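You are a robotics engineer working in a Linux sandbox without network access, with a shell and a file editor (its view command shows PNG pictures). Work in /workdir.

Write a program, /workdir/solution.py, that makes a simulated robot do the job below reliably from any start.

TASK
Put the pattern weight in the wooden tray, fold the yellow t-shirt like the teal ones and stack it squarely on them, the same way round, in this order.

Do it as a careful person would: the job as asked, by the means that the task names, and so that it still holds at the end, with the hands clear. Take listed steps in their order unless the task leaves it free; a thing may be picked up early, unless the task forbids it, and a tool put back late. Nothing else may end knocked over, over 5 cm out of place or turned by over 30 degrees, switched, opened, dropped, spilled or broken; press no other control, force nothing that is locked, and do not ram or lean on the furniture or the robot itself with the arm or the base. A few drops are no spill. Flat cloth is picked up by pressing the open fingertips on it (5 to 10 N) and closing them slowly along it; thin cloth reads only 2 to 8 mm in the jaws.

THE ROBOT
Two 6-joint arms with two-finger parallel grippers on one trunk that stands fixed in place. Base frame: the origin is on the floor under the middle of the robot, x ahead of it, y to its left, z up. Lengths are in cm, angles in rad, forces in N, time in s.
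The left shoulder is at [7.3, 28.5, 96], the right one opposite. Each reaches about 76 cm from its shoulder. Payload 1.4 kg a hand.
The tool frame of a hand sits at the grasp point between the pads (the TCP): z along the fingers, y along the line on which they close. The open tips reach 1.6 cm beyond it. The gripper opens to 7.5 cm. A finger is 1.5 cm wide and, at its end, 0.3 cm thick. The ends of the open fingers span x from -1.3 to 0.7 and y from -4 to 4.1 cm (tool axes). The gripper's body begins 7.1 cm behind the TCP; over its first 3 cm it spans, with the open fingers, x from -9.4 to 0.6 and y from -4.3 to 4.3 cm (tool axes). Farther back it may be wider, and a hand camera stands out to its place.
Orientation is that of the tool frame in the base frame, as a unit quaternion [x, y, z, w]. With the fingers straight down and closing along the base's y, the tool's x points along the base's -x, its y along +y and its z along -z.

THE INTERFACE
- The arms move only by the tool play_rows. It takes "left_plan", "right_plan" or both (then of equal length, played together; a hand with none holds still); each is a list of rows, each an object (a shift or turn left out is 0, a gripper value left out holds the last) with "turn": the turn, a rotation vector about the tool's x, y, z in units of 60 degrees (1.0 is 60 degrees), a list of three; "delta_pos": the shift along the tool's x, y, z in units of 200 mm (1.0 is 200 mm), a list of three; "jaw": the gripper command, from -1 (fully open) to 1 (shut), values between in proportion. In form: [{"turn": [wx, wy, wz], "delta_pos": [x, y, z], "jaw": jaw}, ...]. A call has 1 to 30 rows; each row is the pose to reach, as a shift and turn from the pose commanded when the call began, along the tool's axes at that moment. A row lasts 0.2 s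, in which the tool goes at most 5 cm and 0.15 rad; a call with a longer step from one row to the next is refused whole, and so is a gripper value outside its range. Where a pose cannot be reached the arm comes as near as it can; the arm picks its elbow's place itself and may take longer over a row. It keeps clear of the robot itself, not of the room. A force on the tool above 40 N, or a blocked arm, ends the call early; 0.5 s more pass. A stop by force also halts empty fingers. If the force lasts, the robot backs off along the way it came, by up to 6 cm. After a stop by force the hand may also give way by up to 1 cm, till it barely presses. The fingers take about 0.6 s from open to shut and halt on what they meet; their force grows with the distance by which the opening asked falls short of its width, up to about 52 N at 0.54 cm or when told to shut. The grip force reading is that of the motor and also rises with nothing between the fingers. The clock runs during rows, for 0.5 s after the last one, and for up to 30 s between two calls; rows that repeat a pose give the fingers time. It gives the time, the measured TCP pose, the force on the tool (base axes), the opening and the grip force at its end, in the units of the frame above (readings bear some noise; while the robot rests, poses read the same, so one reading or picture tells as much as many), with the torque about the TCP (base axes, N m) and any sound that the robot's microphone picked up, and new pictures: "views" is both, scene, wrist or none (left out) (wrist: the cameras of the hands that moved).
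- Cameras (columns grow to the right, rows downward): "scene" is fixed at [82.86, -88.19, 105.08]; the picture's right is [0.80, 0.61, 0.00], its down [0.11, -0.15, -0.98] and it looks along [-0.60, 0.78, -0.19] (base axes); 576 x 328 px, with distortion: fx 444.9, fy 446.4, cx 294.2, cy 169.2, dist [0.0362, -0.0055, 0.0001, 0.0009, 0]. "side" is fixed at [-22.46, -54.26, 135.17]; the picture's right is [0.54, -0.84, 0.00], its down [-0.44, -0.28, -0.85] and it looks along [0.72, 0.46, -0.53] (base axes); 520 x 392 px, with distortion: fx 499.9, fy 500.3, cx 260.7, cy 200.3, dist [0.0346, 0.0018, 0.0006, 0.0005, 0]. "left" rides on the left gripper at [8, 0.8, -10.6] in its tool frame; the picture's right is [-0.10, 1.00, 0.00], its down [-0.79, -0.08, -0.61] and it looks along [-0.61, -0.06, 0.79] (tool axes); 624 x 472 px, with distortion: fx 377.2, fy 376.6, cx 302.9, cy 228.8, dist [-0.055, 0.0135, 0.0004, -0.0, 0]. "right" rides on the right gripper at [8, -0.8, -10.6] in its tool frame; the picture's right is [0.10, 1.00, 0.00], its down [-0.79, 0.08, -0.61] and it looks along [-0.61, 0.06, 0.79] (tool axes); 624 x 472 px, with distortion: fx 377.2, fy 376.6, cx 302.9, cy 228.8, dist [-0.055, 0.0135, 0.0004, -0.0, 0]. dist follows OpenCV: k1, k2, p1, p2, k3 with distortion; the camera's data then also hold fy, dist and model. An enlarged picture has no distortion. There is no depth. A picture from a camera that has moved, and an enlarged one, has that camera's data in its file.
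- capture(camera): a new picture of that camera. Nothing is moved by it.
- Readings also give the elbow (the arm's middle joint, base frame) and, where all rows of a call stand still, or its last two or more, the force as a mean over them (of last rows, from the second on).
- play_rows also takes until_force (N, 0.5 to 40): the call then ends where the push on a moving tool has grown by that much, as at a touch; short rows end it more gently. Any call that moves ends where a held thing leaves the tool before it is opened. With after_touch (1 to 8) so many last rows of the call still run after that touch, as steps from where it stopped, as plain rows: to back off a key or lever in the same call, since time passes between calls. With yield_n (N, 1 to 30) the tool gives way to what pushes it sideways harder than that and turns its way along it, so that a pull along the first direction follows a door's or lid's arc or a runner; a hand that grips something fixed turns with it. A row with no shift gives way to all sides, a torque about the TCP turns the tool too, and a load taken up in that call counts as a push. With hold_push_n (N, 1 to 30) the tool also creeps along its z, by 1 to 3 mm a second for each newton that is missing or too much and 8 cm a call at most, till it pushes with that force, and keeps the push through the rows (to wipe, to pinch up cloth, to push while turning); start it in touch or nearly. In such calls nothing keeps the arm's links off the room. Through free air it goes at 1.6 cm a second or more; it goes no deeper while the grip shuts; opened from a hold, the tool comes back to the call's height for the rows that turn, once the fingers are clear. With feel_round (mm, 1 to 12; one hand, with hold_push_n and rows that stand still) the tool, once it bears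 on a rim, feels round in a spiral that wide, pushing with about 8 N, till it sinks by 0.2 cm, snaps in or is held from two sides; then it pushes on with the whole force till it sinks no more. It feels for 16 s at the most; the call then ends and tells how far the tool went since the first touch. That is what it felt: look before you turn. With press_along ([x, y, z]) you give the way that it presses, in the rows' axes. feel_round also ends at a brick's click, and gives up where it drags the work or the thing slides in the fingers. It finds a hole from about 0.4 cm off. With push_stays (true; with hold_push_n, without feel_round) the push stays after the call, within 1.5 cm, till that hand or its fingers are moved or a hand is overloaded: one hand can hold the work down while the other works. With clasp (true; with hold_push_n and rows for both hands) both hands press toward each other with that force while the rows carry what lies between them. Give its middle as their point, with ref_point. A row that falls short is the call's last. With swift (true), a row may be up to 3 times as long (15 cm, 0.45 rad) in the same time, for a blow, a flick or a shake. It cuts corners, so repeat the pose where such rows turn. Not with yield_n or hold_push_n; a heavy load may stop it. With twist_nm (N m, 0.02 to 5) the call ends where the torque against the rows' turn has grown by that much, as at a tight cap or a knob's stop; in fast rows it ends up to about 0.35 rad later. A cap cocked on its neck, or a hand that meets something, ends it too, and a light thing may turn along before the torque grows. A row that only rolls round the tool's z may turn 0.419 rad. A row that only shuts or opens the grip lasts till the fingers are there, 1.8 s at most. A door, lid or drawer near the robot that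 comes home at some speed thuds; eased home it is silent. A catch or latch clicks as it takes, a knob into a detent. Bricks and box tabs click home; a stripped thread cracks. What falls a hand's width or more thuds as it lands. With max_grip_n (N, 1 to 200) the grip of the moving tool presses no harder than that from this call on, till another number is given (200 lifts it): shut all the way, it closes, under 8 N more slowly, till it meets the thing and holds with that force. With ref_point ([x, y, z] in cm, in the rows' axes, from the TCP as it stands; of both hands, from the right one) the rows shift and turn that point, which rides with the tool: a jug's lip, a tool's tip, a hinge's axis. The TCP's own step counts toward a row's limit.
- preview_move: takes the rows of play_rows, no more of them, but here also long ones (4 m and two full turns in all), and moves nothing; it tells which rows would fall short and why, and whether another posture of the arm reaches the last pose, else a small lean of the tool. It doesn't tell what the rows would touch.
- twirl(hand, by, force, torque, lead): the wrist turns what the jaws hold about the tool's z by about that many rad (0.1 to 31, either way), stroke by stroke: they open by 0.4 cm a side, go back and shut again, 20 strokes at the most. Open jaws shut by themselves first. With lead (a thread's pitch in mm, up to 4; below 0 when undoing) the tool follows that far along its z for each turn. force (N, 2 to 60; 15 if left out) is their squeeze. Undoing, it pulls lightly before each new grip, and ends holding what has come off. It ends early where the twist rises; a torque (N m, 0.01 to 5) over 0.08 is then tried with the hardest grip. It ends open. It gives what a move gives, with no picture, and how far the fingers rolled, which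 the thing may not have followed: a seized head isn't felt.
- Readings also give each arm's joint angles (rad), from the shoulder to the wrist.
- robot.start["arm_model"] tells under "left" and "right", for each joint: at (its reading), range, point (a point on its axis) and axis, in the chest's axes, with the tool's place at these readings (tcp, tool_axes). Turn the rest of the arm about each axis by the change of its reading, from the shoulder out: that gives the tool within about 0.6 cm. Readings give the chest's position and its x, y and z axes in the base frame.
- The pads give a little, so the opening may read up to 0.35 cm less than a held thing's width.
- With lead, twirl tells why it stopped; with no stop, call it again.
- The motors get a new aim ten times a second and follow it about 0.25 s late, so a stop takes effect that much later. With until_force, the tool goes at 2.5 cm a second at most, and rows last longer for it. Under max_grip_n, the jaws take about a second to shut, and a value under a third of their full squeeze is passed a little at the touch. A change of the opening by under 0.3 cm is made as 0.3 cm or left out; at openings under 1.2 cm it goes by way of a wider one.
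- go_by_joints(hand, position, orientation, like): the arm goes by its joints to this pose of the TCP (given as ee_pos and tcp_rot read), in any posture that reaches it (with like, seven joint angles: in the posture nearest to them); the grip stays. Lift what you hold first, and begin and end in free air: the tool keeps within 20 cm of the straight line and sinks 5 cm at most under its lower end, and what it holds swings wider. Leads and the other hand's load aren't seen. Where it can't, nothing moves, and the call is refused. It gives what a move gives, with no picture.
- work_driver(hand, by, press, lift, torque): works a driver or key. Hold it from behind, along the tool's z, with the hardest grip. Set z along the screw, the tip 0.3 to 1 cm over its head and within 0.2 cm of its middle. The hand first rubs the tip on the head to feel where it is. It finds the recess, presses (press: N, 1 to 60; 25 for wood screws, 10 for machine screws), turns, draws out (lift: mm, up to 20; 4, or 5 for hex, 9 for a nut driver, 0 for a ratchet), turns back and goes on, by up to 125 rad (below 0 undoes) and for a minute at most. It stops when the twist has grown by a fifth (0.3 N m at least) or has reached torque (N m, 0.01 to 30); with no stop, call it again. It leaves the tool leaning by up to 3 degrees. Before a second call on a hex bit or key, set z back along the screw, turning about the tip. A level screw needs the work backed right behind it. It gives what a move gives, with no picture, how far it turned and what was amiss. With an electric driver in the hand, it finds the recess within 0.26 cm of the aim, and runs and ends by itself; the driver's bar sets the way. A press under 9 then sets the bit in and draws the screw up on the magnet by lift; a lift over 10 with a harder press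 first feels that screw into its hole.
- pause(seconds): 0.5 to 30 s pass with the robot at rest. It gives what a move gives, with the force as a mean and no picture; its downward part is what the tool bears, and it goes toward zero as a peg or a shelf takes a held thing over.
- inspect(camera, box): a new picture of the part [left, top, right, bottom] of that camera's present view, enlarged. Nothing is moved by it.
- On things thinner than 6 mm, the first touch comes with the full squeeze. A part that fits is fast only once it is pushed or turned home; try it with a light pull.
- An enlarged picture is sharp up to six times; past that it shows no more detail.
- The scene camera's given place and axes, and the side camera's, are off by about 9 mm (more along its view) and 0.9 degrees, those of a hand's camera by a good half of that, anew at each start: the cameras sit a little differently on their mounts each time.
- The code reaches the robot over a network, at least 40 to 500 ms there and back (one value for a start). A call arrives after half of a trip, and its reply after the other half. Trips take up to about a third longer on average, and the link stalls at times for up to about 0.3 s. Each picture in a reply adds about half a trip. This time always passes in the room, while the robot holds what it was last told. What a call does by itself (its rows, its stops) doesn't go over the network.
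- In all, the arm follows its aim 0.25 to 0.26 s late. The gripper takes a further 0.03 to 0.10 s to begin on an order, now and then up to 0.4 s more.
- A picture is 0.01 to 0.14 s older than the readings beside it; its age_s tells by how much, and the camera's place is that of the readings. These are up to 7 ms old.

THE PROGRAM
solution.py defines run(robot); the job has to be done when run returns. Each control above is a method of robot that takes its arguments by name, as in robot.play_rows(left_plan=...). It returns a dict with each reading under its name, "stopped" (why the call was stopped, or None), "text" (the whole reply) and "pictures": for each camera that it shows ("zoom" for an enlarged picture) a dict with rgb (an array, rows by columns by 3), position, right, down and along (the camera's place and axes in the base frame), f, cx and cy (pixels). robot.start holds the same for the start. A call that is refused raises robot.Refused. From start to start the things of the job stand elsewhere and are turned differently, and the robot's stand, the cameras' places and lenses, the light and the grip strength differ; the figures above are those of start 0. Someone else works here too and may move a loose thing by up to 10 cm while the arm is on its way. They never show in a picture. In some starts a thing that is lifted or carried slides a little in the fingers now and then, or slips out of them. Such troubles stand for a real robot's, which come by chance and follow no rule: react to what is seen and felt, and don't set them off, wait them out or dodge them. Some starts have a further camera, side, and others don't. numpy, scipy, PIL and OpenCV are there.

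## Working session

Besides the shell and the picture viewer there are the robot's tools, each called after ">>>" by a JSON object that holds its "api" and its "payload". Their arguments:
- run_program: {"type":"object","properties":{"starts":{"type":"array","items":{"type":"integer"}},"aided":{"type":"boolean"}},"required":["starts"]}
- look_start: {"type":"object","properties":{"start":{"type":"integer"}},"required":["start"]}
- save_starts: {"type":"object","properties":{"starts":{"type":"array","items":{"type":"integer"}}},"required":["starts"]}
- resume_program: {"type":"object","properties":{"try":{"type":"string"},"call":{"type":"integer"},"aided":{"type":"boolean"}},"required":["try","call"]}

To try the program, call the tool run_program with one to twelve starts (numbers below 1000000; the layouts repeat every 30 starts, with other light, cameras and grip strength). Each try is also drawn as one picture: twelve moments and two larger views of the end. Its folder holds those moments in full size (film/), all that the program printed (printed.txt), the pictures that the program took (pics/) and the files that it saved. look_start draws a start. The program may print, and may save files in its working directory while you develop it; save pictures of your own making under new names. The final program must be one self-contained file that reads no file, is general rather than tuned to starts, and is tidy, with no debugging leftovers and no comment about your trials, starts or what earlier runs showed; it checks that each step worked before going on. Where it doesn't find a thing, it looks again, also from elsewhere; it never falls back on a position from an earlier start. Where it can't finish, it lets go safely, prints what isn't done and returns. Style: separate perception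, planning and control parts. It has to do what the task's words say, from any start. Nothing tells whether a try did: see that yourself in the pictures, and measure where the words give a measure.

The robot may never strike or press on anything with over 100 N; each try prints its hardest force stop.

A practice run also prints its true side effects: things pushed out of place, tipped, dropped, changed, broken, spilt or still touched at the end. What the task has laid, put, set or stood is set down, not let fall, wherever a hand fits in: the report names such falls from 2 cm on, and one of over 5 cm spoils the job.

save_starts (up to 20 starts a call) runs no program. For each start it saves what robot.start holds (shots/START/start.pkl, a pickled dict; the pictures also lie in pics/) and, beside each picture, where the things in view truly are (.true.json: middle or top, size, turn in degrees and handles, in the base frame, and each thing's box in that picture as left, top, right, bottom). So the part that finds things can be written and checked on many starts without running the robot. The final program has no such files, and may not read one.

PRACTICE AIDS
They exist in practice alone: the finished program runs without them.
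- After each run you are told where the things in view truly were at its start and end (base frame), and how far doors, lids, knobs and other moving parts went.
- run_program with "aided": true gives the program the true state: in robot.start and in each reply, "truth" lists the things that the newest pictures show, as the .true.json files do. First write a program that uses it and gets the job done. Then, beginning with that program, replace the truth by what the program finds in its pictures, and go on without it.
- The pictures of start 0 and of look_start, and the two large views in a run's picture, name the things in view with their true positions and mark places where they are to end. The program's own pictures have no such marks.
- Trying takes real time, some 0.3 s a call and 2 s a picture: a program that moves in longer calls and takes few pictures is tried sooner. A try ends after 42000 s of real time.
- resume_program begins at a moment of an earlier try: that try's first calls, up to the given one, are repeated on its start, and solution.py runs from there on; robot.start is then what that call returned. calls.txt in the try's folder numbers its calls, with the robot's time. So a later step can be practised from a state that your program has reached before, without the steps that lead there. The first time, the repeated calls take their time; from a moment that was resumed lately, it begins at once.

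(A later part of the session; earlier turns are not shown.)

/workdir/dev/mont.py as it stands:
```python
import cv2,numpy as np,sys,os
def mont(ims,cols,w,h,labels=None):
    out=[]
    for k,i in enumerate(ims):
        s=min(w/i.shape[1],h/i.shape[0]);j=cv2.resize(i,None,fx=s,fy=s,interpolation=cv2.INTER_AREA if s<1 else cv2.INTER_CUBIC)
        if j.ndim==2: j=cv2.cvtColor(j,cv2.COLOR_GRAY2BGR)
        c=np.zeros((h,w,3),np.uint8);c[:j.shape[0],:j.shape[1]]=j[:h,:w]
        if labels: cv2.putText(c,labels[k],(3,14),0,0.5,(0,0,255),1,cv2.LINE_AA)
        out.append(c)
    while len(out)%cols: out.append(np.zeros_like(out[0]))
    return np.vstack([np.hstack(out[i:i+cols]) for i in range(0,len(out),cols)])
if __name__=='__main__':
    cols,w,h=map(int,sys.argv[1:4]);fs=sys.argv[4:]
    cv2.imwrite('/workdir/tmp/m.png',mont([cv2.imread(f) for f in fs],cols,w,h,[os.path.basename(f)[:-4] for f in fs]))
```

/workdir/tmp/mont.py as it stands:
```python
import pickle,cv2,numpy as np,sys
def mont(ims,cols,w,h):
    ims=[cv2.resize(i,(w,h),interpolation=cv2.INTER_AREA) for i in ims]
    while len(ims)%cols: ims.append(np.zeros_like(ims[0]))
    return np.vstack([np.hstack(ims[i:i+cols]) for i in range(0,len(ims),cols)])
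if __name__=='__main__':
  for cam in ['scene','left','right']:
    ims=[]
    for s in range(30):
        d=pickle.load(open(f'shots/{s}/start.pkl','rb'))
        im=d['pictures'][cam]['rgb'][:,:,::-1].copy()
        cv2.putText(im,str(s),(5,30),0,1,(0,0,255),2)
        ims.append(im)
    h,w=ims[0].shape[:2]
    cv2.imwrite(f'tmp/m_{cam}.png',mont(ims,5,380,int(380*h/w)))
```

```bash
cd /workdir/dev; cat src/f_plan.py src/g_ctrl.py
```

```text
# ======================================================================================
# Planning: tool poses, paths and viewpoints
# ======================================================================================

class Unfinished(Exception):
    """A step of the job cannot be done."""


class Blocked(Exception):
    """A move cannot be made, or the robot ended it early."""


def mirrored(hand, degrees):
    """Joint angles from a posture given for both arms alike, with the azimuth counted inward."""
    side = SIDE[hand]
    return np.radians(degrees) * (-side, 1, 1, 1, side, side)


REST = {'left': mirrored('left', (0, -25, 118, 70, 0, 0)), 'right': mirrored('right', (-28, -25, 118, 70, 0, 0))}
SURVEY = (((20, 20, 90, 65, 0, 0), (-20, 20, 90, 65, 0, 0)),
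          ((60, 20, 100, 80, 60, 35), (-40, 20, 70, 80, 0, 105)),
          ((70, 0, 85, 80, 40, 105), (-30, 0, 95, 80, 45, 80)),
          ((35, 35, 70, 75, -10, -50), (-40, 0, 85, 80, -20, -105)),
          ((35, 20, 60, 80, -40, -105), (-35, 0, 100, 80, -50, -70)),
          ((10, 10, 65, 80, -55, -105), (-20, 0, 70, 80, -60, -105)),
          ((-10, 0, 100, 80, -20, -105), (20, 20, 60, 80, -40, -105)),
          ((-5, 10, 100, 60, -30, -70), (20, 35, 70, 75, -10, -50)),
          ((15, 45, 55, 55, 15, 20), (50, 20, 100, 80, 55, 45)),
          ((5, 0, 100, 80, 0, 0), (65, 0, 85, 80, 50, 105)),
          ((28, 0, 100, 80, 40, 70), (15, 45, 55, 55, 15, 20)))


@dataclass
class Pose:
    """Where the fingertips are and how the tool is turned.

    The fingers point by tilt toward the direction yaw; they close across it, and level unless there is a lean.
    """
    tip: np.ndarray
    yaw: float
    tilt: float = 0.0
    lean: float = 0.0

    def axes(self):
        return rot_z(self.yaw) @ rot_y(-self.tilt) @ TOOL_DOWN @ rot_x(self.lean)

    def angles(self):
        return np.array([self.yaw, self.tilt, self.lean])

    def slant(self):
        """The angle between the fingers and straight down."""
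        return math.acos(math.cos(self.tilt) * math.cos(self.lean))

    def moved(self, shift):
        return Pose(self.tip + shift, *self.angles())

    def toward(self, other, share):
        return Pose(self.tip + share * (other.tip - self.tip), *(self.angles() + share * (other.angles() - self.angles())))


def shifted(poses, shift):
    return {hand: pose.moved(shift) for hand, pose in poses.items()}


def outward(hand, place):
    return bearing(place[:2] - SHOULDER[hand][:2])


def reach_distance(hand, places):
    return np.linalg.norm(np.asarray(places)[..., :2] - SHOULDER[hand][:2], axis=-1)


def closing_yaw(hand, place, closing):
    """The more comfortable of the two yaws at which the fingers close along this direction."""
    return outward(hand, place) + wrap(closing + math.pi / 2 - outward(hand, place), math.pi)


class Reach:
    """Finds joint angles and tool orientations for the calibrated arms; an arm that is not named rests."""
    JOINT_MARGIN, BODY_GAP, ARM_GAP, RESTING_GAP, TABLE_GAP = 0.07, 0.5, 2.2, 5.5, 0.3
    TOLERANCE = 0.03
    LOOSE, LEVEL, FIRM = np.array([1.0, 1.0, 1.5]), np.array([1.0, 1.0, 5.0]), np.array([6.0, 1.0, 5.0])

    def __init__(self, models):
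        self.models = models
        self.resting = {hand: arm_balls(hand, REST[hand]) for hand in HANDS}

    def joints(self, hand, pose):
        axes = pose.axes()
        return self.models[hand].joints(pose.tip - TIP_Z * axes[:, 2], axes)

    def pose(self, hand, q):
        place, axes = self.models[hand].tool(q, 0)
        yaw, tilt, lean = Rotation.from_matrix(axes @ TOOL_DOWN).as_euler('ZYX')
        return Pose(place + TIP_Z * axes[:, 2], outward(hand, place) + wrap(yaw - outward(hand, place)), -tilt, -lean)

    def strains(self, poses):
        """By how much these poses overstep each limit, in rad or what is like it; 0 where they don't."""
        balls, found = dict(self.resting), []
        for hand, pose in poses.items():
            q = self.joints(hand, pose)
            balls[hand] = arm_balls(hand, q + self.models[hand].offset)
            found += [self.JOINT_MARGIN - joint_margins(q), [(self.BODY_GAP - body_gap(balls[hand])) / 15,
                                                             (self.TABLE_GAP - lowest_point(balls[hand], 13)) / 15]]
        least = self.ARM_GAP if len(poses) == 2 else self.RESTING_GAP
        found.append((least - ball_gaps(balls['left'], balls['right']).min(1)) / 15)
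        return np.maximum(np.concatenate(found), 0)

    def reaches(self, poses):
        return self.strains(poses).max() < self.TOLERANCE

    def settle(self, wanted, stiffness=LOOSE, start=None):
        """Poses at the wanted places, turned as little from the wanted orientations as the arms need, or None."""
        if not self.strains(wanted).any():
            return wanted
        aim, weights = np.concatenate([pose.angles() for pose in wanted.values()]), np.tile(stiffness, len(wanted))

        def poses_at(angles):
            return {hand: Pose(wanted[hand].tip, *own) for hand, own in zip(wanted, angles.reshape(-1, 3))}

        def misfits(angles):
            return np.concatenate([weights * (angles - aim), 25 * self.strains(poses_at(angles))])

        easy = {hand: Pose(pose.tip, outward(hand, pose.tip), 0.6) for hand, pose in wanted.items()}
        for first in (start or wanted, easy):
            angles = np.concatenate([first[hand].angles() for hand in wanted])
            poses = poses_at(optimize.least_squares(misfits, angles, xtol=2e-3, ftol=2e-3, max_nfev=25).x)
            if self.reaches(poses):
                return poses
        return None

    def track(self, rows, stiffness, start):
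        """Settled poses for a list of wanted ones, each sought from the one before."""
        track = [start]
        for wanted in rows:
            poses = self.settle(wanted, stiffness, track[-1])
            if poses is None:
                raise Blocked(f'{[np.round(pose.tip).tolist() for pose in wanted.values()]} is out of reach')
            track.append(poses)
        return track[1:]


def rows_through(stations, speed):
    """Evenly paced poses per hand, one for each row, along stations of which the first is the present one."""
    keys = np.array([[[*station[hand].tip, *station[hand].angles()] for hand in stations[0]] for station in stations])
    legs = np.linalg.norm(np.diff(keys, axis=0) * (1, 1, 1, 15, 10, 10), axis=2).max(1)
    run = np.concatenate([[0], np.cumsum(legs + 1e-6)])
    steps = math.ceil(run[-1] / speed / 0.2) + 1
    pace = np.cumsum(np.minimum(np.minimum(np.arange(steps), np.arange(steps)[::-1]) + 0.7, 2.0))
    values = interpolate.interp1d(run / run[-1], keys, axis=0)(pace / pace[-1])
    return [{hand: Pose(own[:3], *own[3:]) for hand, own in zip(stations[0], row)} for row in values]


def joint_path(starts, goals, clearance):
    """An eased path of joint angles per hand, raised where it would dip toward the table."""
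    steps = 2
    for hand, goal in goals.items():
        way = length(forward(hand, goal)[0] - forward(hand, starts[hand])[0])
        steps = max(steps, math.ceil(way / 6), math.ceil(length(goal - starts[hand]) / 0.24))
    paths = {}
    for hand, goal in goals.items():
        floor = min(clearance, *(lowest_point(arm_balls(hand, q)) for q in (starts[hand], goal)))
        paths[hand] = []
        for i in range(steps):
            q = starts[hand] + ease((i + 1) / steps) * (goal - starts[hand])
            for _ in range(30):
                if lowest_point(arm_balls(hand, q)) > floor - 0.01:
                    break
                q = q - (0, 0.015, 0.005, 0, 0, 0)
            paths[hand].append(q)
    return paths


def least_gap(starts, paths):
    steps = len(next(iter(paths.values())))
    return min(arm_gap({**starts, **{hand: path[i] for hand, path in paths.items()}}) for i in range(steps))


class Viewpoints:
    """Chooses arm postures from which the hand cameras see given places well."""

    def __init__(self, eyes, allowed):
        self.eyes, self.options = eyes, []
        postures = itertools.product(range(-50, 81, 10), ((0, 65), (0, 85), (0, 100), (20, 50), (20, 70), (20, 90), (40, 40), (40, 60), (55, 35)),
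                                     (60, 80), range(-60, 61, 20), (-105, -70, -35, 0, 35, 70, 105))
        for (azimuth, arm, *wrist), hand in itertools.product(postures, HANDS):
            q = mirrored(hand, (azimuth, *arm, *wrist))
            place, axes = eyes.models[hand].tool(q, 0)
            shift, turn = eyes.mounts[hand]
            if (axes @ turn)[2, 2] < -0.8 and place[2] > TABLE_Z + 18 and allowed(arm_balls(hand, q)[10:]):
                if arm_gap({**REST, hand: q}) > 5 and body_gap(arm_balls(hand, q)) > 1:
                    self.options.append((hand, q, place + axes @ shift, axes @ turn))
        self.places, self.axes = (np.array([option[i] for option in self.options]) for i in (2, 3))
        self.is_left = np.array([option[0] == 'left' for option in self.options])

    def quality(self, points):
        """How well each option sees each point, from 0 to 1."""
        offsets = points - self.places[:, None]
        local, distance = offsets @ self.axes, np.linalg.norm(offsets, axis=-1)
        visible = np.zeros(distance.shape, bool)
        for hand, own in zip(HANDS, (self.is_left, ~self.is_left)):
            free = np.pad(~grown(self.eyes.grippers[hand], 16)[10:-10, 10:-10], 10)
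            pixels = (local[own] / np.maximum(local[own][..., 2:], 1e-3)) @ self.eyes.lenses[hand].T
            visible[own] = free[np.clip(pixels[..., 1], 0, free.shape[0] - 1).astype(int),
                                np.clip(pixels[..., 0], 0, free.shape[1] - 1).astype(int)]
        return visible * np.clip((-offsets[..., 2] / distance - 0.6) / 0.4, 0, 1) * np.minimum(1, 42 / distance)

    def choose(self, centre, radius, count, hands=HANDS):
        """So many postures, from different places, that together cover this disc on the table."""
        grid = np.array(list(itertools.product(np.linspace(-1, 1, 13), repeat=2)))
        points = np.array([at_height(centre + radius * g, 1.0) for g in grid if length(g) <= 1.01])
        quality = self.quality(points) * np.array([option[0] in hands for option in self.options])[:, None]
        covered, fresh, chosen = np.zeros(len(points)), np.ones(len(quality)), []
        for _ in range(count):
            best = int(np.argmax(fresh * ((1 - np.exp(-1.5 * quality)) @ np.exp(-1.5 * covered))))
            covered += quality[best]
            fresh *= np.clip(np.linalg.norm(self.places - self.places[best], axis=1) / 9, 0, 1)
            chosen.append(self.options[best][:2])
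        return chosen


class Terrain:
    """A coarse grid of the table, for carrying something low and around what lies there."""
    STEP = 2.0

    def __init__(self, table, obstacles):
        """Each obstacle is a function that gives the distance to it, and its height."""
        self.places = np.stack(np.meshgrid(np.arange(10, 80, self.STEP), np.arange(-70, 60, self.STEP), indexing='ij'), -1)
        self.edge = table.local(self.places)[..., 0]
        distances = np.array([distance(self.places) for distance, _ in obstacles])
        self.room = np.minimum(distances.min(0), self.edge)
        self.heights = np.max([height * np.clip((7.5 - d) / 3, 0, 1) for d, (_, height) in zip(distances, obstacles)], axis=0)

    def cell(self, place):
        return int(np.linalg.norm(self.places - place, axis=-1).argmin())

    def handover(self, start):
        """A free spot that both hands reach with ease."""
        far = np.max([reach_distance(hand, self.places) for hand in HANDS], axis=0)
        cost = np.maximum(far, 50) + 0.15 * np.linalg.norm(self.places - start, axis=-1) + 6 * np.maximum(7 - self.room, 0)
        return self.places.reshape(-1, 2)[cost.argmin()]

    def route(self, hand, start, goal):
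        """Places from start to goal, and the height that has to be cleared at each."""
        out = reach_distance(hand, self.places)
        cost = (1 + 2 * self.heights + 5 * np.maximum(4 - self.edge, 0) + 3 * np.maximum(out - 59, 0) + 3 * np.maximum(24 - out, 0)).ravel()
        index = np.arange(cost.size).reshape(out.shape)
        links = [(index[:-1], index[1:], 1.0), (index[:, :-1], index[:, 1:], 1.0),
                 (index[:-1, :-1], index[1:, 1:], 1.41), (index[:-1, 1:], index[1:, :-1], 1.41)]
        a, b, size = (np.concatenate([np.broadcast_to(link[i], link[0].shape).ravel() for link in links]) for i in range(3))
        graph = sparse.csr_matrix((size * (cost[a] + cost[b]), (a, b)), shape=(cost.size,) * 2)
        previous = sparse.csgraph.dijkstra(graph, directed=False, indices=self.cell(goal), return_predecessors=True)[1]
        cells = [self.cell(start)]
        while previous[cells[-1]] >= 0:
            cells.append(previous[cells[-1]])
        places = np.vstack([start, start, self.places.reshape(-1, 2)[cells[1:-1]], goal, goal])
        places[1:-1] = ndimage.uniform_filter1d(places, 3, axis=0)[1:-1]
        return places, self.heights.ravel()[[self.cell(place) for place in places]]


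def choose_site(table, obstacles):
    """Where to spread the shirt: a frame at the place of its collar that points toward its hem."""
    body = np.array(list(itertools.product(np.linspace(2.5, PATTERN.LENGTH + 1, 8), np.linspace(-14, 14, 7))))
    sleeves = np.array(list(itertools.product((9, 16), (-19, -16, 16, 19))))
    best = []
    for x, y, angle in itertools.product(np.arange(23, 46, 1.0), np.arange(-30, 31, 1.5), np.radians(np.arange(-50, 51, 10))):
        site = Frame(np.array([x, y]), angle)
        far = max(reach_distance(hand, site.world((PATTERN.LENGTH - 3, 8 * SIDE[hand]))) for hand in HANDS)
        shoulders = {hand: site.world((4, 11 * SIDE[hand])) for hand in HANDS}
        cost = far + 12 * abs(wrap(angle - table.angle))
        cost += sum(1.5 * max(28 - reach_distance(hand, place), 0) + 3 * max(27 - place[0], 0) for hand, place in shoulders.items())
        for points, weight in ((site.world(body), 8.0), (site.world(sleeves), 2.0)):
            room = min(table.local(points)[:, 0].min(), *(box.distance(points).min() for box in obstacles))
            cost += weight * max(1.5 - room, 0)
        best.append((cost, site))
    return min(best, key=lambda option: option[0])[1]


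def far_corners(patch):
    """Two points of a heap that stick out and lie far apart."""
    points, _ = patch.rim(0.5)
    around = cv2.filter2D(patch.mask.astype(np.float32), -1, disc(3.5 * patch.chart.scale) / disc(3.5 * patch.chart.scale).sum())
    sharp = 0.5 - patch.chart.sample(around, points)
    score = np.linalg.norm(points[:, None] - points, axis=-1) + 25 * (sharp[:, None] + sharp)
    return points[list(np.unravel_index(score.argmax(), score.shape))]


# ======================================================================================
# Control: moving the arms
# ======================================================================================

class Arms:
    """Plays paths of joint angles, making up for the joints' friction and the wrists' slowness."""
    FRICTION = np.radians([0.38, 1.2, 1.0, 0.9, 0.68, 0.6])
    LEAD = np.array([0.0, 0.0, 0.0, 0.8, 0.6, 0.7])

    def __init__(self, robot):
        self.robot, self.reply = robot, robot.start
        self.reach = Reach({hand: ArmModel(hand) for hand in HANDS})
        self.q = {hand: read_joints(self.reply, hand) for hand in HANDS}
        self.aim, self.sent, self.pose, self.adrift = {}, {}, {}, set()
        self.way = {hand: np.zeros(6) for hand in HANDS}
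        self.drive = {hand: np.zeros(6) for hand in HANDS}
        self.friction = {hand: self.FRICTION.copy() for hand in HANDS}
        for hand in HANDS:
            self.restart(hand)

    def take(self, reply):
        self.reply = reply
        for hand in HANDS:
            q = read_joints(reply, hand)
            self.way[hand] = np.clip(self.way[hand] + (q - self.q[hand]) / 0.01, -1, 1)
            self.q[hand] = q

    def restart(self, hand):
        """Go on from the measured pose, as the commanded one is known only roughly."""
        self.aim[hand], self.sent[hand], self.drive[hand] = self.q[hand], forward(hand, self.q[hand]), np.zeros(6)
        self.pose[hand] = self.reach.pose(hand, self.q[hand])
        self.adrift.add(hand)

    def anchor(self, hand):
        """In free air, make the robot's commanded pose the one that is assumed here."""
        place, axes = self.sent[hand]
        try:
            self.take(self.robot.go_by_joints(hand=hand, position=place.tolist(), like=list(self.reply[hand + '_joint angles']),
                                              orientation=Rotation.from_matrix(axes).as_quat().tolist()))
        except self.robot.Refused:
            return
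        if self.reply['stopped']:
            self.restart(hand)
        else:
            self.adrift.discard(hand)

    def tip(self, hand):
        place, axes = self.reach.models[hand].tool(self.q[hand], self.way[hand])
        return place + TIP_Z * axes[:, 2]

    def opening(self, hand):
        return self.reply[hand + '_gripper_width']

    def commands(self, hand, path):
        """The joint angles to ask for so that the arm follows this path."""
        before, asked = self.aim[hand], []
        drive = self.drive[hand]
        for q, after in zip(path, path[1:] + path[-1:]):
            drive = np.clip(drive + (q - before) / 0.005, -1, 1)
            wanted = q + drive * self.friction[hand] + self.LEAD * np.clip(after - q, -0.2, 0.2)
            asked.append(np.clip(wanted, JOINT_LOW - (0, 0, 0.1, 0, 0, 0) + 0.01, JOINT_HIGH - 0.01))
            before = q
        self.aim[hand], self.drive[hand] = path[-1], drive
        return asked

    def play(self, paths, openings=None, settle=0, **options):
        """Follow a list of joint angles per hand, one for each row; openings gives the jaws' gap per row."""
        if least_gap(self.aim, paths) < min(0.0, arm_gap(self.aim) - 0.5):
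            raise Blocked('the arms would meet')
        paths = {hand: list(path) + [path[-1]] * settle for hand, path in paths.items()}
        asked = {hand: [forward(hand, q) for q in self.commands(hand, path)] for hand, path in paths.items()}
        rows, before = [], {hand: self.sent[hand] for hand in paths}
        for i in range(len(next(iter(paths.values())))):
            steps = {hand: (asked[hand][i][0] - before[hand][0], turn_between(before[hand][1], asked[hand][i][1])) for hand in paths}
            parts = max(max(math.ceil(length(shift) / 14.5), math.ceil(length(turn) / 0.43), 1) for shift, turn in steps.values())
            for share in np.arange(1, parts + 1) / parts:
                poses = {hand: (before[hand][0] + share * shift, before[hand][1] @ rot_vec(share * turn))
                         for hand, (shift, turn) in steps.items()}
                rows.append((poses, openings[i] if openings and i < len(openings) else None))
            before = rows[-1][0]
        for first in range(0, len(rows), 30):
            last = first + 30 >= len(rows)
            self.send(rows[first:first + 30], {key: value for key, value in options.items() if last or key != 'views'})

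    def send(self, rows, options):
        plans = {}
        for hand in rows[0][0]:
            place, axes = self.sent[hand]
            plan = plans[hand + '_plan'] = []
            for poses, opening in rows:
                plan.append({'delta_pos': ((poses[hand][0] - place) @ axes / 20).tolist(),
                             'turn': (turn_between(axes, poses[hand][1]) / (math.pi / 3)).tolist()})
                if opening is not None:
                    plan[-1]['jaw'] = 1 - 2 * float(opening) / JAW_OPEN
        self.take(self.robot.play_rows(**plans, swift=True, **options))
        self.sent.update(rows[-1][0])
        if self.reply['stopped'] or 'out of reach' in self.reply['text']:
            for hand in rows[0][0]:
                self.restart(hand)
            raise Blocked(self.reply['stopped'] or 'a pose is out of reach')

    def learn_friction(self):
        """After a long move that has settled: shift the friction estimates by part of what is left over."""
        for hand in HANDS:
            left_over = (self.aim[hand] - self.q[hand]) * np.trunc(self.drive[hand])
            self.friction[hand] = np.clip(self.friction[hand] + 0.25 * np.clip(left_over, -0.008, 0.008),
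                                          0.4 * self.FRICTION, 1.8 * self.FRICTION)

    def travel(self, goals, opening=None, clearance=10.0, **options):
        """Go through free air to these joint angles, one arm after the other where they would meet."""
        orders = [[goals]] + [[{hand: goals[hand]} for hand in order] for order in itertools.permutations(goals)]
        plans = []
        for order in orders:
            now, legs, gap = dict(self.aim), [], 1.5
            for leg in order:
                legs.append(joint_path(now, leg, clearance))
                gap = min(gap, least_gap(now, legs[-1]))
                now.update(leg)
            plans.append((gap, legs))
        for paths in max(plans, key=lambda plan: plan[0])[1]:
            self.play(paths, [opening], **options)

    def go(self, poses, opening=None, **options):
        """Travel to these poses."""
        poses = self.reach.track([poses], Reach.LOOSE, poses)[0]
        self.travel({hand: self.reach.joints(hand, pose) for hand, pose in poses.items()}, opening, **options)
        self.pose.update(poses)

    def poses(self, hands):
        return {hand: self.pose[hand] for hand in hands}

    def follow(self, rows, openings=None, stiffness=Reach.LOOSE, **options):
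        """Pass through poses per hand, one for each row, as nearly in their orientation as the arms can."""
        track = self.reach.track(rows, stiffness, self.poses(rows[0]))
        self.play({hand: [self.reach.joints(hand, poses[hand]) for poses in track] for hand in rows[0]}, openings, **options)
        self.pose.update(track[-1])

    def glide(self, stations, speed=20.0, opening=None, **options):
        """Pass smoothly through these stations."""
        self.follow(rows_through([self.poses(stations[0]), *stations], speed), [opening], **options)

    def shift(self, hands, shift, speed=20.0, **options):
        self.glide([shifted(self.poses(hands), shift)], speed, **options)

    def jaws(self, hands, opening, **options):
        self.play({hand: [self.aim[hand]] for hand in hands}, [opening], **options)

    def rest(self, hands=HANDS, opening=JAW_OPEN):
        goals = {hand: REST[hand] for hand in hands}
        goals = {hand: q for hand, q in goals.items() if length(q - self.aim[hand]) > 0.02}
        if goals:
            self.travel(goals, opening)
        for hand in self.adrift.intersection(hands):
            self.anchor(hand)

    def view(self, hand):
        return View(hand, self.reply['pictures'][hand], self.q[hand], self.way[hand], self.q[other_hand(hand)])
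```

```bash
cd /workdir/dev; cat src/h_job.py src/i_shirt.py; cat mm.py ld.py lib.py build.sh
```

```text
# ======================================================================================
# The job
# ======================================================================================

class Bench:
    """The robot at its table: looks around, and knows where the things last stood."""

    def __init__(self, robot):
        self.arms = Arms(robot)
        self.eyes = self.reach = self.viewpoints = None
        self.table = self.tray = self.pile = self.weight = self.cloth = None

    def survey(self):
        """Look over the whole table, calibrate the arms on these pictures and find the things."""
        arms, views = self.arms, []
        arms.rest()
        for postures in SURVEY:
            arms.travel({hand: mirrored(hand, posture) for hand, posture in zip(HANDS, postures)},
                        JAW_OPEN, settle=4, views='wrist')
            arms.learn_friction()
            views += [arms.view(hand) for hand in HANDS]
        arms.rest()
        self.settle_in(views)

    def settle_in(self, views):
        self.eyes = Eyes(views)
        self.reach = self.arms.reach = Reach(self.eyes.models)
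        chart = TableMap([self.eyes.prepare(view) for view in views], Frame(np.array([50.0, -8.0]), 0.0), (96, 156), 3, 1.0)
        self.weight = find_weight(chart)
        cloth, teal = find_cloth(chart, [(self.weight, WEIGHT_RADIUS + 0.5)]), find_teal(chart)
        self.cloth = Patch(chart, cloth)
        self.table = find_table(chart, self.cloth.middle)
        self.tray = find_tray(chart, self.table)
        self.pile = fit_box(chart.outline(teal))
        self.viewpoints = Viewpoints(self.eyes, self.has_room)

    def has_room(self, points):
        """Whether these points of a hand stay over the part of the table that is in use, and off the trunk."""
        local = self.table.local(points[:, :2])
        ends = self.table.local([self.tray.frame.origin, self.pile.frame.origin])[:, 1]
        return bool(local[:, 0].max() < 55 and ends.min() - 30 < local[:, 1].min() and local[:, 1].max() < ends.max() + 20
                    and points[:, 0].min() > 14)

    def let_go(self):
        """Open the hands that are down at the table and raise them."""
        arms = self.arms
        low = [hand for hand in HANDS if arms.tip(hand)[2] < TABLE_Z + 12]
        if low:
            arms.jaws(low, JAW_OPEN, settle=1)
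            arms.pose.update({hand: self.reach.pose(hand, arms.aim[hand]) for hand in low})
            arms.shift(low, 12 * UP)
        if arms.adrift:
            arms.rest()

    def photograph(self, centre, radius, count, hands=HANDS):
        """Views of a disc on the table, taken with one hand at a time."""
        chosen, views = self.viewpoints.choose(centre, radius, count, hands), []
        for hand in sorted(hands, key=lambda hand: -length(self.arms.aim[hand] - REST[hand])):
            postures = [q for who, q in chosen if who == hand]
            while postures:
                self.arms.rest([other_hand(hand)])
                postures.sort(key=lambda q: length(q - self.arms.aim[hand]))
                self.arms.travel({hand: postures.pop(0)}, JAW_OPEN, settle=4, views='wrist')
                views.append(self.eyes.prepare(self.arms.view(hand)))
        return views

    def chart(self, centre, radius, count, height, scale=5, hands=HANDS):
        views = self.photograph(centre, radius, count, hands)
        return TableMap(views, Frame(np.array(centre, float), self.table.angle), (2 * radius + 12,) * 2, scale, height)


class WeightStep:
    """Puts the pattern weight in the tray, by way of a spot in the middle if no arm reaches both."""
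    EASY_TILT, MOST_TILT = 0.5, 0.73
    TRAY_FLOOR, TRAY_RIM = 0.5, 2.2
    GRIP_HEIGHT, CARRY_HEIGHT = 0.25, 1.6

    def __init__(self, bench):
        self.bench, self.arms, self.reach = bench, bench.arms, bench.reach

    def run(self):
        bench = self.bench
        for _ in range(8):
            if bench.tray.distance(bench.weight) < -WEIGHT_RADIUS:
                return
            try:
                self.move_on()
            except Blocked:
                bench.let_go()
            self.look_again()
        raise Unfinished('the pattern weight is not in the tray')

    def look_again(self):
        bench = self.bench
        for radius, count in ((16, 3), (30, 6), (45, 10)):
            chart = bench.chart(bench.weight, radius, count, 1.0, 4)
            weight = find_weight(chart)
            if weight is not None:
                bench.weight = weight
                if length(weight - bench.tray.frame.origin) > 8:
                    chart = bench.chart(bench.tray.frame.origin, 20, 3, 1.0, 4)
                bench.tray = find_tray(chart, bench.table) or bench.tray
                return
        raise Unfinished('the pattern weight is lost from sight')

    def tilts(self, hand, place):
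        """The tilts with which this hand can work at this place while the other one rests."""
        found = set()
        for tilt in np.arange(-0.4, self.MOST_TILT, 0.02):
            poses = [Pose(at_height(place, height), outward(hand, place), tilt) for height in (0, 5)]
            if not any(self.reach.strains({hand: pose}).any() for pose in poses):
                found.add(tilt)
        return found

    def move_on(self):
        """Carry the weight to the tray, or to where it can be taken anew for that."""
        bench = self.bench
        terrain = Terrain(bench.table, [(bench.cloth.distance, 7.0), (bench.pile.distance, 4.2), (bench.tray.distance, self.TRAY_RIM)])
        handover = terrain.handover(bench.weight)
        spots = bench.tray.frame.world([(x * (bench.tray.size[0] / 2 - 5.5), 0) for x in (0, -1, 1)])
        options = []
        for hand in HANDS:
            taking = self.tilts(hand, bench.weight)
            for spot in spots:
                options += [(abs(tilt) + 0.03 * length(spot - spots[0]), hand, tilt, spot, True) for tilt in taking & self.tilts(hand, spot)]
            if length(handover - bench.weight) > 6:
                options += [(abs(tilt) + self.EASY_TILT, hand, tilt, handover, False) for tilt in taking & self.tilts(hand, handover)]
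        if not options:
            raise Unfinished('the pattern weight or its tray is out of reach')
        _, hand, tilt, goal, into_tray = min(options, key=lambda option: option[0])
        if self.pick_up(hand, tilt):
            self.carry(hand, *terrain.route(hand, bench.weight, goal), into_tray)

    def sight(self, hand):
        """The hand's present picture as a map of what lies around its fingers."""
        view = self.bench.eyes.prepare(self.arms.view(hand))
        return TableMap([view], Frame(self.arms.tip(hand)[:2], 0.0), (30, 30), 8, 0.7)

    def pick_up(self, hand, tilt):
        bench, arms = self.bench, self.arms

        def above(height):
            return {hand: Pose(at_height(bench.weight, height), outward(hand, bench.weight), tilt)}

        arms.rest([other_hand(hand)])
        arms.go(above(12), JAW_OPEN)
        for height in (8.0, 4.5):
            for _ in range(3):
                arms.glide([above(height)], settle=3, views='wrist')
                seen = find_weight(self.sight(hand))
                if seen is None:
                    return False
                moved, bench.weight = length(seen - bench.weight), seen
                if moved < 1.2:
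                    break
        arms.glide([above(self.GRIP_HEIGHT)], 6.0, settle=2)
        arms.jaws([hand], 0.0, settle=1)
        if self.holds(hand):
            return True
        bench.let_go()
        return False

    def holds(self, hand):
        return abs(self.arms.opening(hand) - 2 * WEIGHT_RADIUS + 0.2) < 0.7

    def carry(self, hand, places, heights, into_tray):
        bench, arms = self.bench, self.arms
        held, grip = arms.pose[hand], arms.tip(hand)[2] - TABLE_Z

        def over(place, height):
            return {hand: Pose(at_height(place, grip + height), outward(hand, place), held.tilt)}

        track = [over(place, height + self.CARRY_HEIGHT) for place, height in zip(places, heights)]
        arms.glide(track[:1], 6.0)
        for first in range(0, len(track), 9):
            bench.weight = arms.tip(hand)[:2]
            if not self.holds(hand):
                return bench.let_go()
            arms.follow(track[first:first + 9])
        floor = self.TRAY_FLOOR if into_tray else 0.0
        if into_tray and not self.is_over_tray(hand):
            back = np.flatnonzero(heights == heights.min())[-1]
            arms.follow(track[back:][::-1])
            places, floor = places[:back + 1], 0.0
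        bench.weight = places[-1]
        arms.glide([over(places[-1], floor - 0.25)], 4.0, settle=1)
        return bench.let_go()

    def is_over_tray(self, hand):
        """Whether there is wood all around the held weight, as far as the hand's camera sees."""
        self.arms.play({hand: [self.arms.aim[hand]]}, settle=1, views='wrist')
        chart = self.sight(hand)
        near = chart.seen & (np.linalg.norm(chart.places - self.arms.tip(hand)[:2], axis=-1) < 4.0)
        return is_bare(chart.tones)[near].sum() < 0.1 * near.sum() + 1


class ClothHands:
    """Pinches, carries and lays cloth."""
    PRESS, HELD = 1.0, 0.06

    def __init__(self, bench):
        self.bench, self.arms, self.reach = bench, bench.arms, bench.reach

    def holding(self):
        return [hand for hand in HANDS if self.HELD < self.arms.opening(hand) < 2.5]

    def pinch(self, poses, opening, rise=6.0):
        """Press the open fingertips down at these poses and shut them."""
        arms = self.arms
        arms.rest([hand for hand in HANDS if hand not in poses])
        arms.go(shifted(poses, rise * UP), opening, settle=1)
        heights = [0.75 * rise, 0.3 * rise + 0.8, 1.2, 0.7, 0.1, -self.PRESS / 2, -self.PRESS, -self.PRESS]
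        arms.follow([shifted(poses, height * UP) for height in heights], stiffness=Reach.LEVEL)
        arms.follow([shifted(poses, -(self.PRESS + deeper) * UP) for deeper in (0.2, 0, 0.2, 0)], [opening / 2, 0.0], Reach.LEVEL)
        if set(poses) - set(self.holding()):
            raise Blocked('a hand has not caught the cloth')

    def release(self, hands, opening):
        self.arms.jaws(hands, opening)
        self.arms.shift(hands, 10 * UP, 30)

    def stretch(self, station, width):
        """Draw the hands apart until the cloth between them is taut; gives their distance then."""
        for _ in range(8):
            measured = length(self.arms.tip('left') - self.arms.tip('right'))
            if width - measured > 1.2 or len(self.holding()) < 2:
                break
            width += 3.5
            self.arms.glide([station(width)])
        return measured + 0.3

    def swing_over(self, poses, goals, height, lean, speed):
        """Carry what is pinched in an arc to these places, leaning the fingers back on the way."""
        stations = []
        for share in np.linspace(0, 1, 9)[1:]:
            stations.append({})
            for hand, pose in poses.items():
                way = goals[hand] - pose.tip[:2]
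                rise = max(0.38 * length(way), 2.5) * math.sin(share * math.pi) + height * share
                stations[-1][hand] = Pose(at_height(pose.tip[:2] + way * (1 - math.cos(share * math.pi)) / 2, rise), pose.yaw, pose.tilt,
                                          pose.lean - share * lean * (unit(way) @ heading(pose.yaw + math.pi / 2)))
        self.arms.glide(stations, speed, settle=1)


class Span:
    """Two hands that hold an edge of cloth between them, each turned to that edge as it was at the pinch."""

    def __init__(self, poses):
        gap = poses['left'].tip - poses['right'].tip
        self.width, self.angle = length(gap), bearing(gap) - math.pi / 2
        self.turns = {hand: np.clip(wrap(pose.yaw - self.angle), -0.5, 0.5) for hand, pose in poses.items()}
        self.leans = {hand: np.clip(pose.lean, -0.2, 0.2) for hand, pose in poses.items()}

    def at(self, frame, along, height, width=None):
        half = (width or self.width) / 2
        return {hand: Pose(at_height(frame.world((along, SIDE[hand] * half)), height), frame.angle + self.turns[hand], 0.0, self.leans[hand])
                for hand in HANDS}


def pinch_poses(reach, places, closing, slack=0.5):
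    """Poses that pinch at a place per hand, closing along a direction as far as the slack lets them, or None."""
    wanted = {}
    for hand, place in places.items():
        yaw = closing_yaw(hand, place, closing)
        yaw = outward(hand, place) + np.clip(yaw - outward(hand, place), -slack, slack)
        wanted[hand] = Pose(at_height(place, 0.0), yaw)
    if len(places) == 2:
        lean = np.clip((17 - length(places['left'] - places['right'])) / 30, 0, 0.2)
        for hand, pose in wanted.items():
            pose.lean = SIDE[hand] * lean
    return reach.settle(wanted, Reach.LEVEL)
from mont import *
import glob,re
run,pat,cols,w=sys.argv[1],sys.argv[2],int(sys.argv[3]),int(sys.argv[4]);ks=sys.argv[5:]
ims=[];lab=[]
for d in ([f'../runs/{run}_start{k}' for k in ks] or sorted(glob.glob(f'../runs/{run}_start*'),key=lambda s:int(s.split('start')[1]))):
    for f in sorted(glob.glob(d+'/ch*.png')):
        n=os.path.basename(f)[:-4]
        if re.search(pat,n): i=cv2.imread(f);c=i.shape[0]//14;ims.append(i[c:-c,c:-c]);lab.append(d.split('start')[1]+' '+n[2:])
cv2.imwrite('/workdir/tmp/m.png',mont(ims,cols,w,w,lab));print(len(ims))
from lib import *
import glob
def rgb_of(t):
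    g=t[...,2];return np.clip(np.exp(np.stack([g-t[...,1],g,g+t[...,0]],-1))*190-8,0,255).astype(np.uint8)
def poly(im,ch,P,col,closed=True,k=1): cv2.polylines(im,[np.round(ch.cells(P)[:,::-1]*k).astype(np.int32)],closed,col,1,cv2.LINE_AA)
def unslim(s,whites=None):
    v=View.__new__(View);v.__dict__.update(s);v.rgb=cv2.imdecode(s['jpg'],1)
    if s['free'] is not None: v.free=np.unpackbits(s['free'])[:v.rgb.shape[0]*v.rgb.shape[1]].reshape(v.rgb.shape[:2])>0
    if whites: v.tones=log_tones(v.rgb)-whites[v.hand]
    return v
def load_chart(f,scale=None,size=None,frame=None,height=None):
    d=pickle.load(open(f,'rb'));V=[unslim(s,d['whites']) for s in d['views']]
    size=size or np.array(d['shape'])/d['scale']
    return TableMap(V,frame or Frame(*d['frame']),size,scale or d['scale'],d['height'] if height is None else height),d['truth']
import glob as _g,pickle,time,json,sys,os
for _f in sorted(_g.glob('/workdir/dev/src/*.py')): exec(compile(open(_f).read(),_f,'exec'))
np.set_printoptions(precision=2,suppress=True,linewidth=170)
from mont import mont
def save(im,n='m'): cv2.imwrite(f'/workdir/tmp/{n}.png',im)
#!/bin/bash
cd /workdir/dev; if [ -z "$1" ]; then cat src/*.py > ../solution.py; else cat src/*.py harness.py "$@" > ../solution.py; fi; python3 -c "compile(open('/workdir/solution.py').read(),'s','exec')"
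```

```bash
cd /workdir/dev; python3 mm.py 017 's1|strip|half|laid|ride|end' 7 270 10 14 16 25; ls ../runs/017_start16 | head -50
```

```text
26
calls.txt
ch01_heap.pkl
ch01_heap.png
ch02_r0.pkl
ch02_r0.png
ch03_r1.pkl
ch03_r1.png
ch04_r3.pkl
ch04_r3.png
ch05_r4.pkl
ch05_r4.png
ch06_r5.pkl
ch06_r5.png
ch07_s1.pkl
ch07_s1.png
ch08_strip.pkl
ch08_strip.png
ch09_strip.pkl
ch09_strip.png
ch10_half.pkl
ch10_half.png
ch11_laid.pkl
ch11_laid.png
ch12_ride.pkl
ch12_ride.png
ch13_ride.pkl
ch13_ride.png
ch14_ride.pkl
ch14_ride.png
ch15_end.pkl
ch15_end.png
film
film.png
log.txt
pics
printed.txt
solution.py
survey.pkl
```

View /workdir/tmp/m.png

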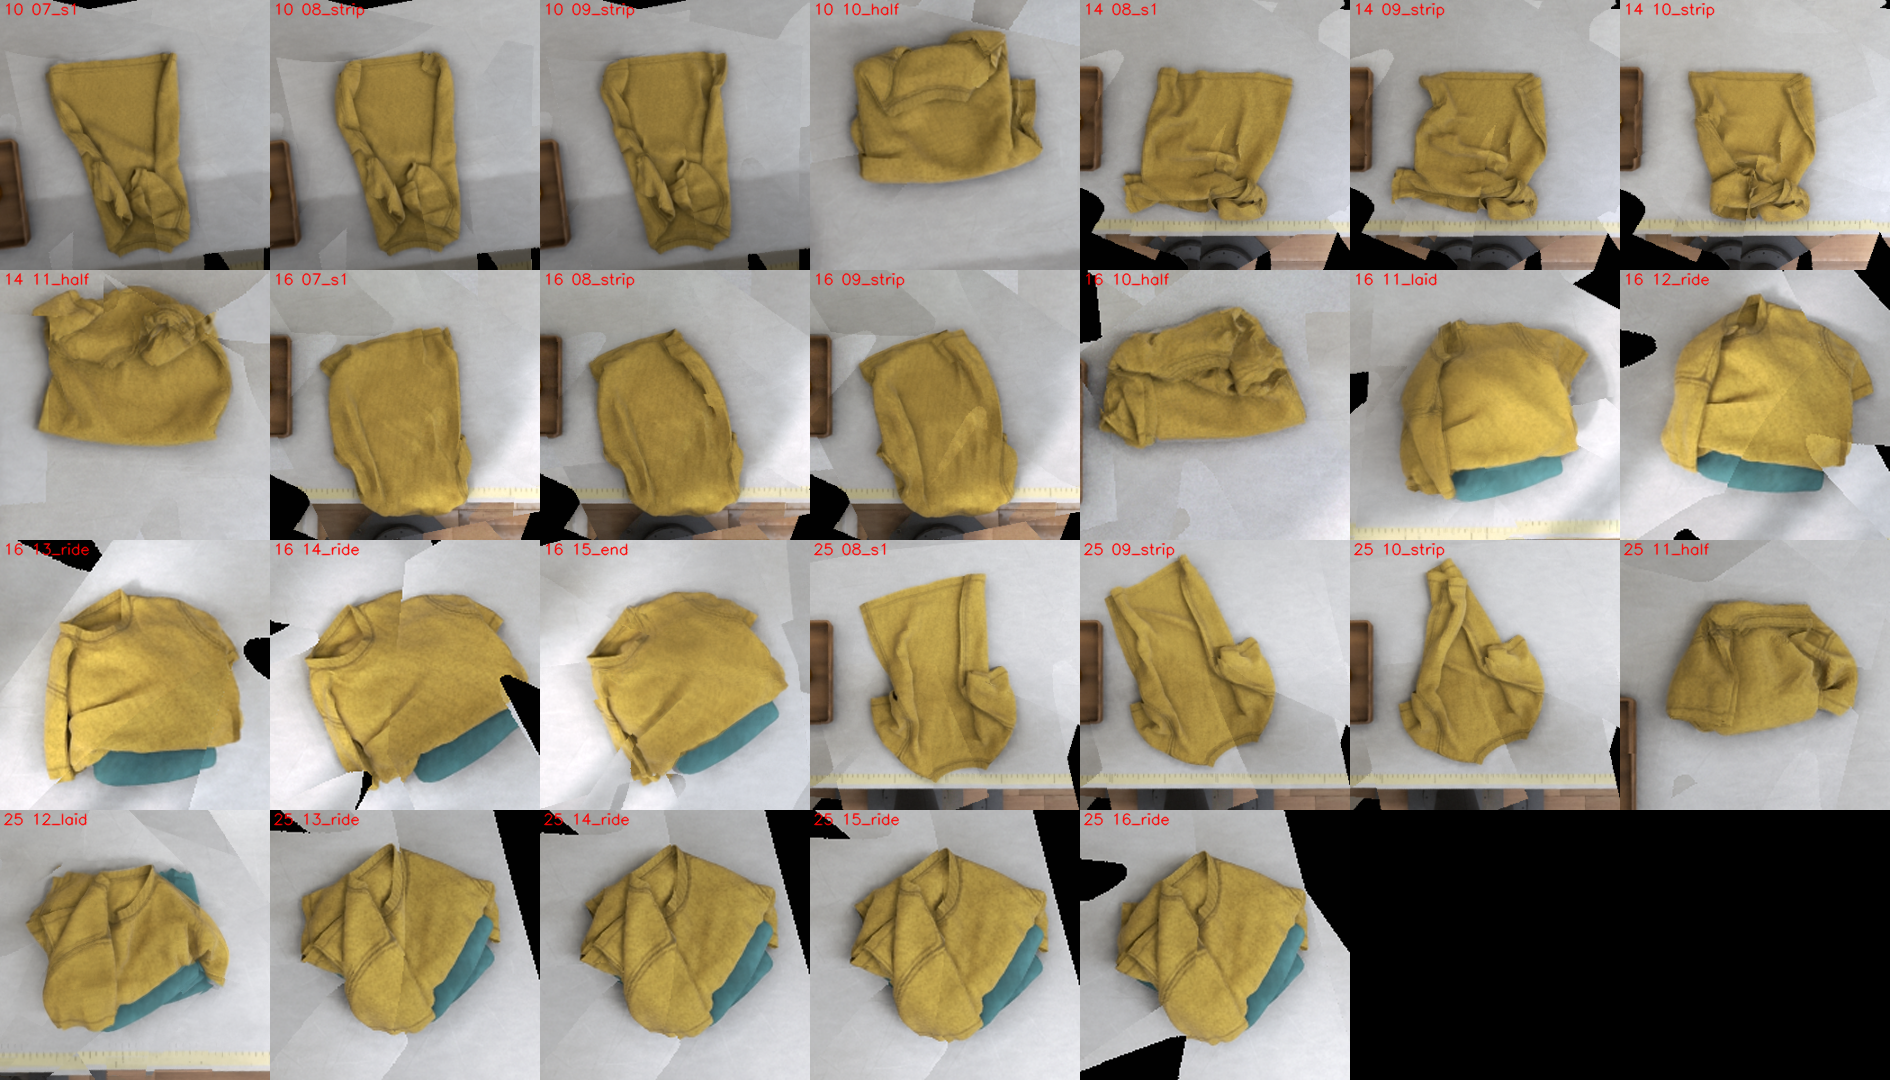

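```bash
cd /workdir/dev; python3 mm.py 017 'r1|r3|r4|r5' 4 400 10 25; grep -h "LOOK\|CHART" ../runs/017_start25/log.txt | cut -c1-150; grep -h "LOOK\|CHART" ../runs/017_start10/log.txt | cut -c1-150; grep -l "resume" -r ../runs/*/printed.txt | head; ls -d ../runs/* | cut -d/ -f3 | cut -d_ -f1 | uniq -c | tr '\n' ' '
```

```text
8
CHART ch01_heap call 54
LOOK heap (0.26, 7.0) -18 area 292 score 0 None
CHART ch02_r0 call 69
LOOK r0 (0.67, 3.8) 452 area 786 score 34 Frame(origin=array([ 49.9, -15.6]), angle=np.float64(2.6878070480712672))
CHART ch03_r1 call 84
LOOK r1 (0.78, 3.3) 497 area 909 score 45 Frame(origin=array([64.9, -0. ]), angle=np.float64(3.490658503988659))
CHART ch04_twist call 95
LOOK twist (0.32, 5.5) -47 area 365 score 0 Frame(origin=array([64.9, -0. ]), angle=np.float64(3.490658503988659))
CHART ch05_r3 call 110
LOOK r3 (0.51, 4.9) -348 area 578 score 33 Frame(origin=array([55.7,  2.9]), angle=np.float64(3.211405823669566))
CHART ch06_r4 call 128
LOOK r4 (0.76, 3.0) -418 area 882 score 64 Frame(origin=array([ 69.9, -15.3]), angle=np.float64(2.5481807079117207))
CHART ch07_r5 call 143
LOOK r5 (0.9, 3.3) -806 area 1041 score 82 Frame(origin=array([62.4, -0.8]), angle=np.float64(3.316125578789226))
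CHART ch08_s1 call 159
LOOK s1 (0.67, 5.3) -442 area 774 score 0 Frame(origin=array([62.4, -0.8]), angle=np.float64(3.316125578789226))
CHART ch09_strip call 176
LOOK strip (0.66, 4.0) -420 area 758 score 0 Frame(origin=array([62.4, -0.8]), angle=np.float64(3.316125578789226))
CHART ch10_strip call 185
LOOK strip (0.52, 4.3) -231 area 601 score 0 Frame(origin=array([62.4, -0.8]), angle=np.float64(3.316125578789226))
CHART ch11_half call 196
LOOK half (0.29, 5.1) -94 area 314 score 0 Frame(origin=array([62.4, -0.8]), angle=np.float64(3.316125578789226))
CHART ch12_laid call 255
CHART ch13_ride call 262
CHART ch14_ride call 268
CHART ch15_ride call 274
CHART ch16_ride call 280
CHART ch01_heap call 52
LOOK heap (0.26, 7.0) -19 area 289 score 0 None
CHART ch02_r0 call 67
LOOK r0 (0.59, 4.7) 372 area 687 score 34 Frame(origin=array([49.4, -3.3]), angle=np.float64(2.792526803190927))
CHART ch03_r1 call 82
LOOK r1 (0.85, 3.7) 727 area 995 score 66 Frame(origin=array([63.2,  0.7]), angle=np.float64(3.1066860685499065))
CHART ch04_r3 call 119
LOOK r3 (0.7, 3.5) -614 area 812 score 40 Frame(origin=array([56.9,  0.9]), angle=np.float64(3.193952531149623))
CHART ch05_r4 call 134
LOOK r4 (0.77, 3.3) -554 area 900 score 48 Frame(origin=array([64.5, -0.6]), angle=np.float64(3.316125578789226))
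CHART ch06_r5 call 150
LOOK r5 (0.86, 2.9) -799 area 999 score 65 Frame(origin=array([57.4,  1.1]), angle=np.float64(3.141592653589793))
CHART ch07_s1 call 168
LOOK s1 (0.59, 3.4) -336 area 687 score 0 Frame(origin=array([57.4,  1.1]), angle=np.float64(3.141592653589793))
CHART ch08_strip call 185
LOOK strip (0.57, 3.8) -244 area 673 score 0 Frame(origin=array([57.4,  1.1]), angle=np.float64(3.141592653589793))
CHART ch09_strip call 202
LOOK strip (0.58, 3.3) -317 area 681 score 0 Frame(origin=array([57.4,  1.1]), angle=np.float64(3.141592653589793))
CHART ch10_half call 213
LOOK half (0.33, 5.4) 46 area 370 score 0 Frame(origin=array([57.4,  1.1]), angle=np.float64(3.141592653589793))
      1 002       1 004       3 005       6 006      12 007      12 008       1 009       1 010       1 011       1 012       1 013      12 014      12 015       8 016      12 017 
```

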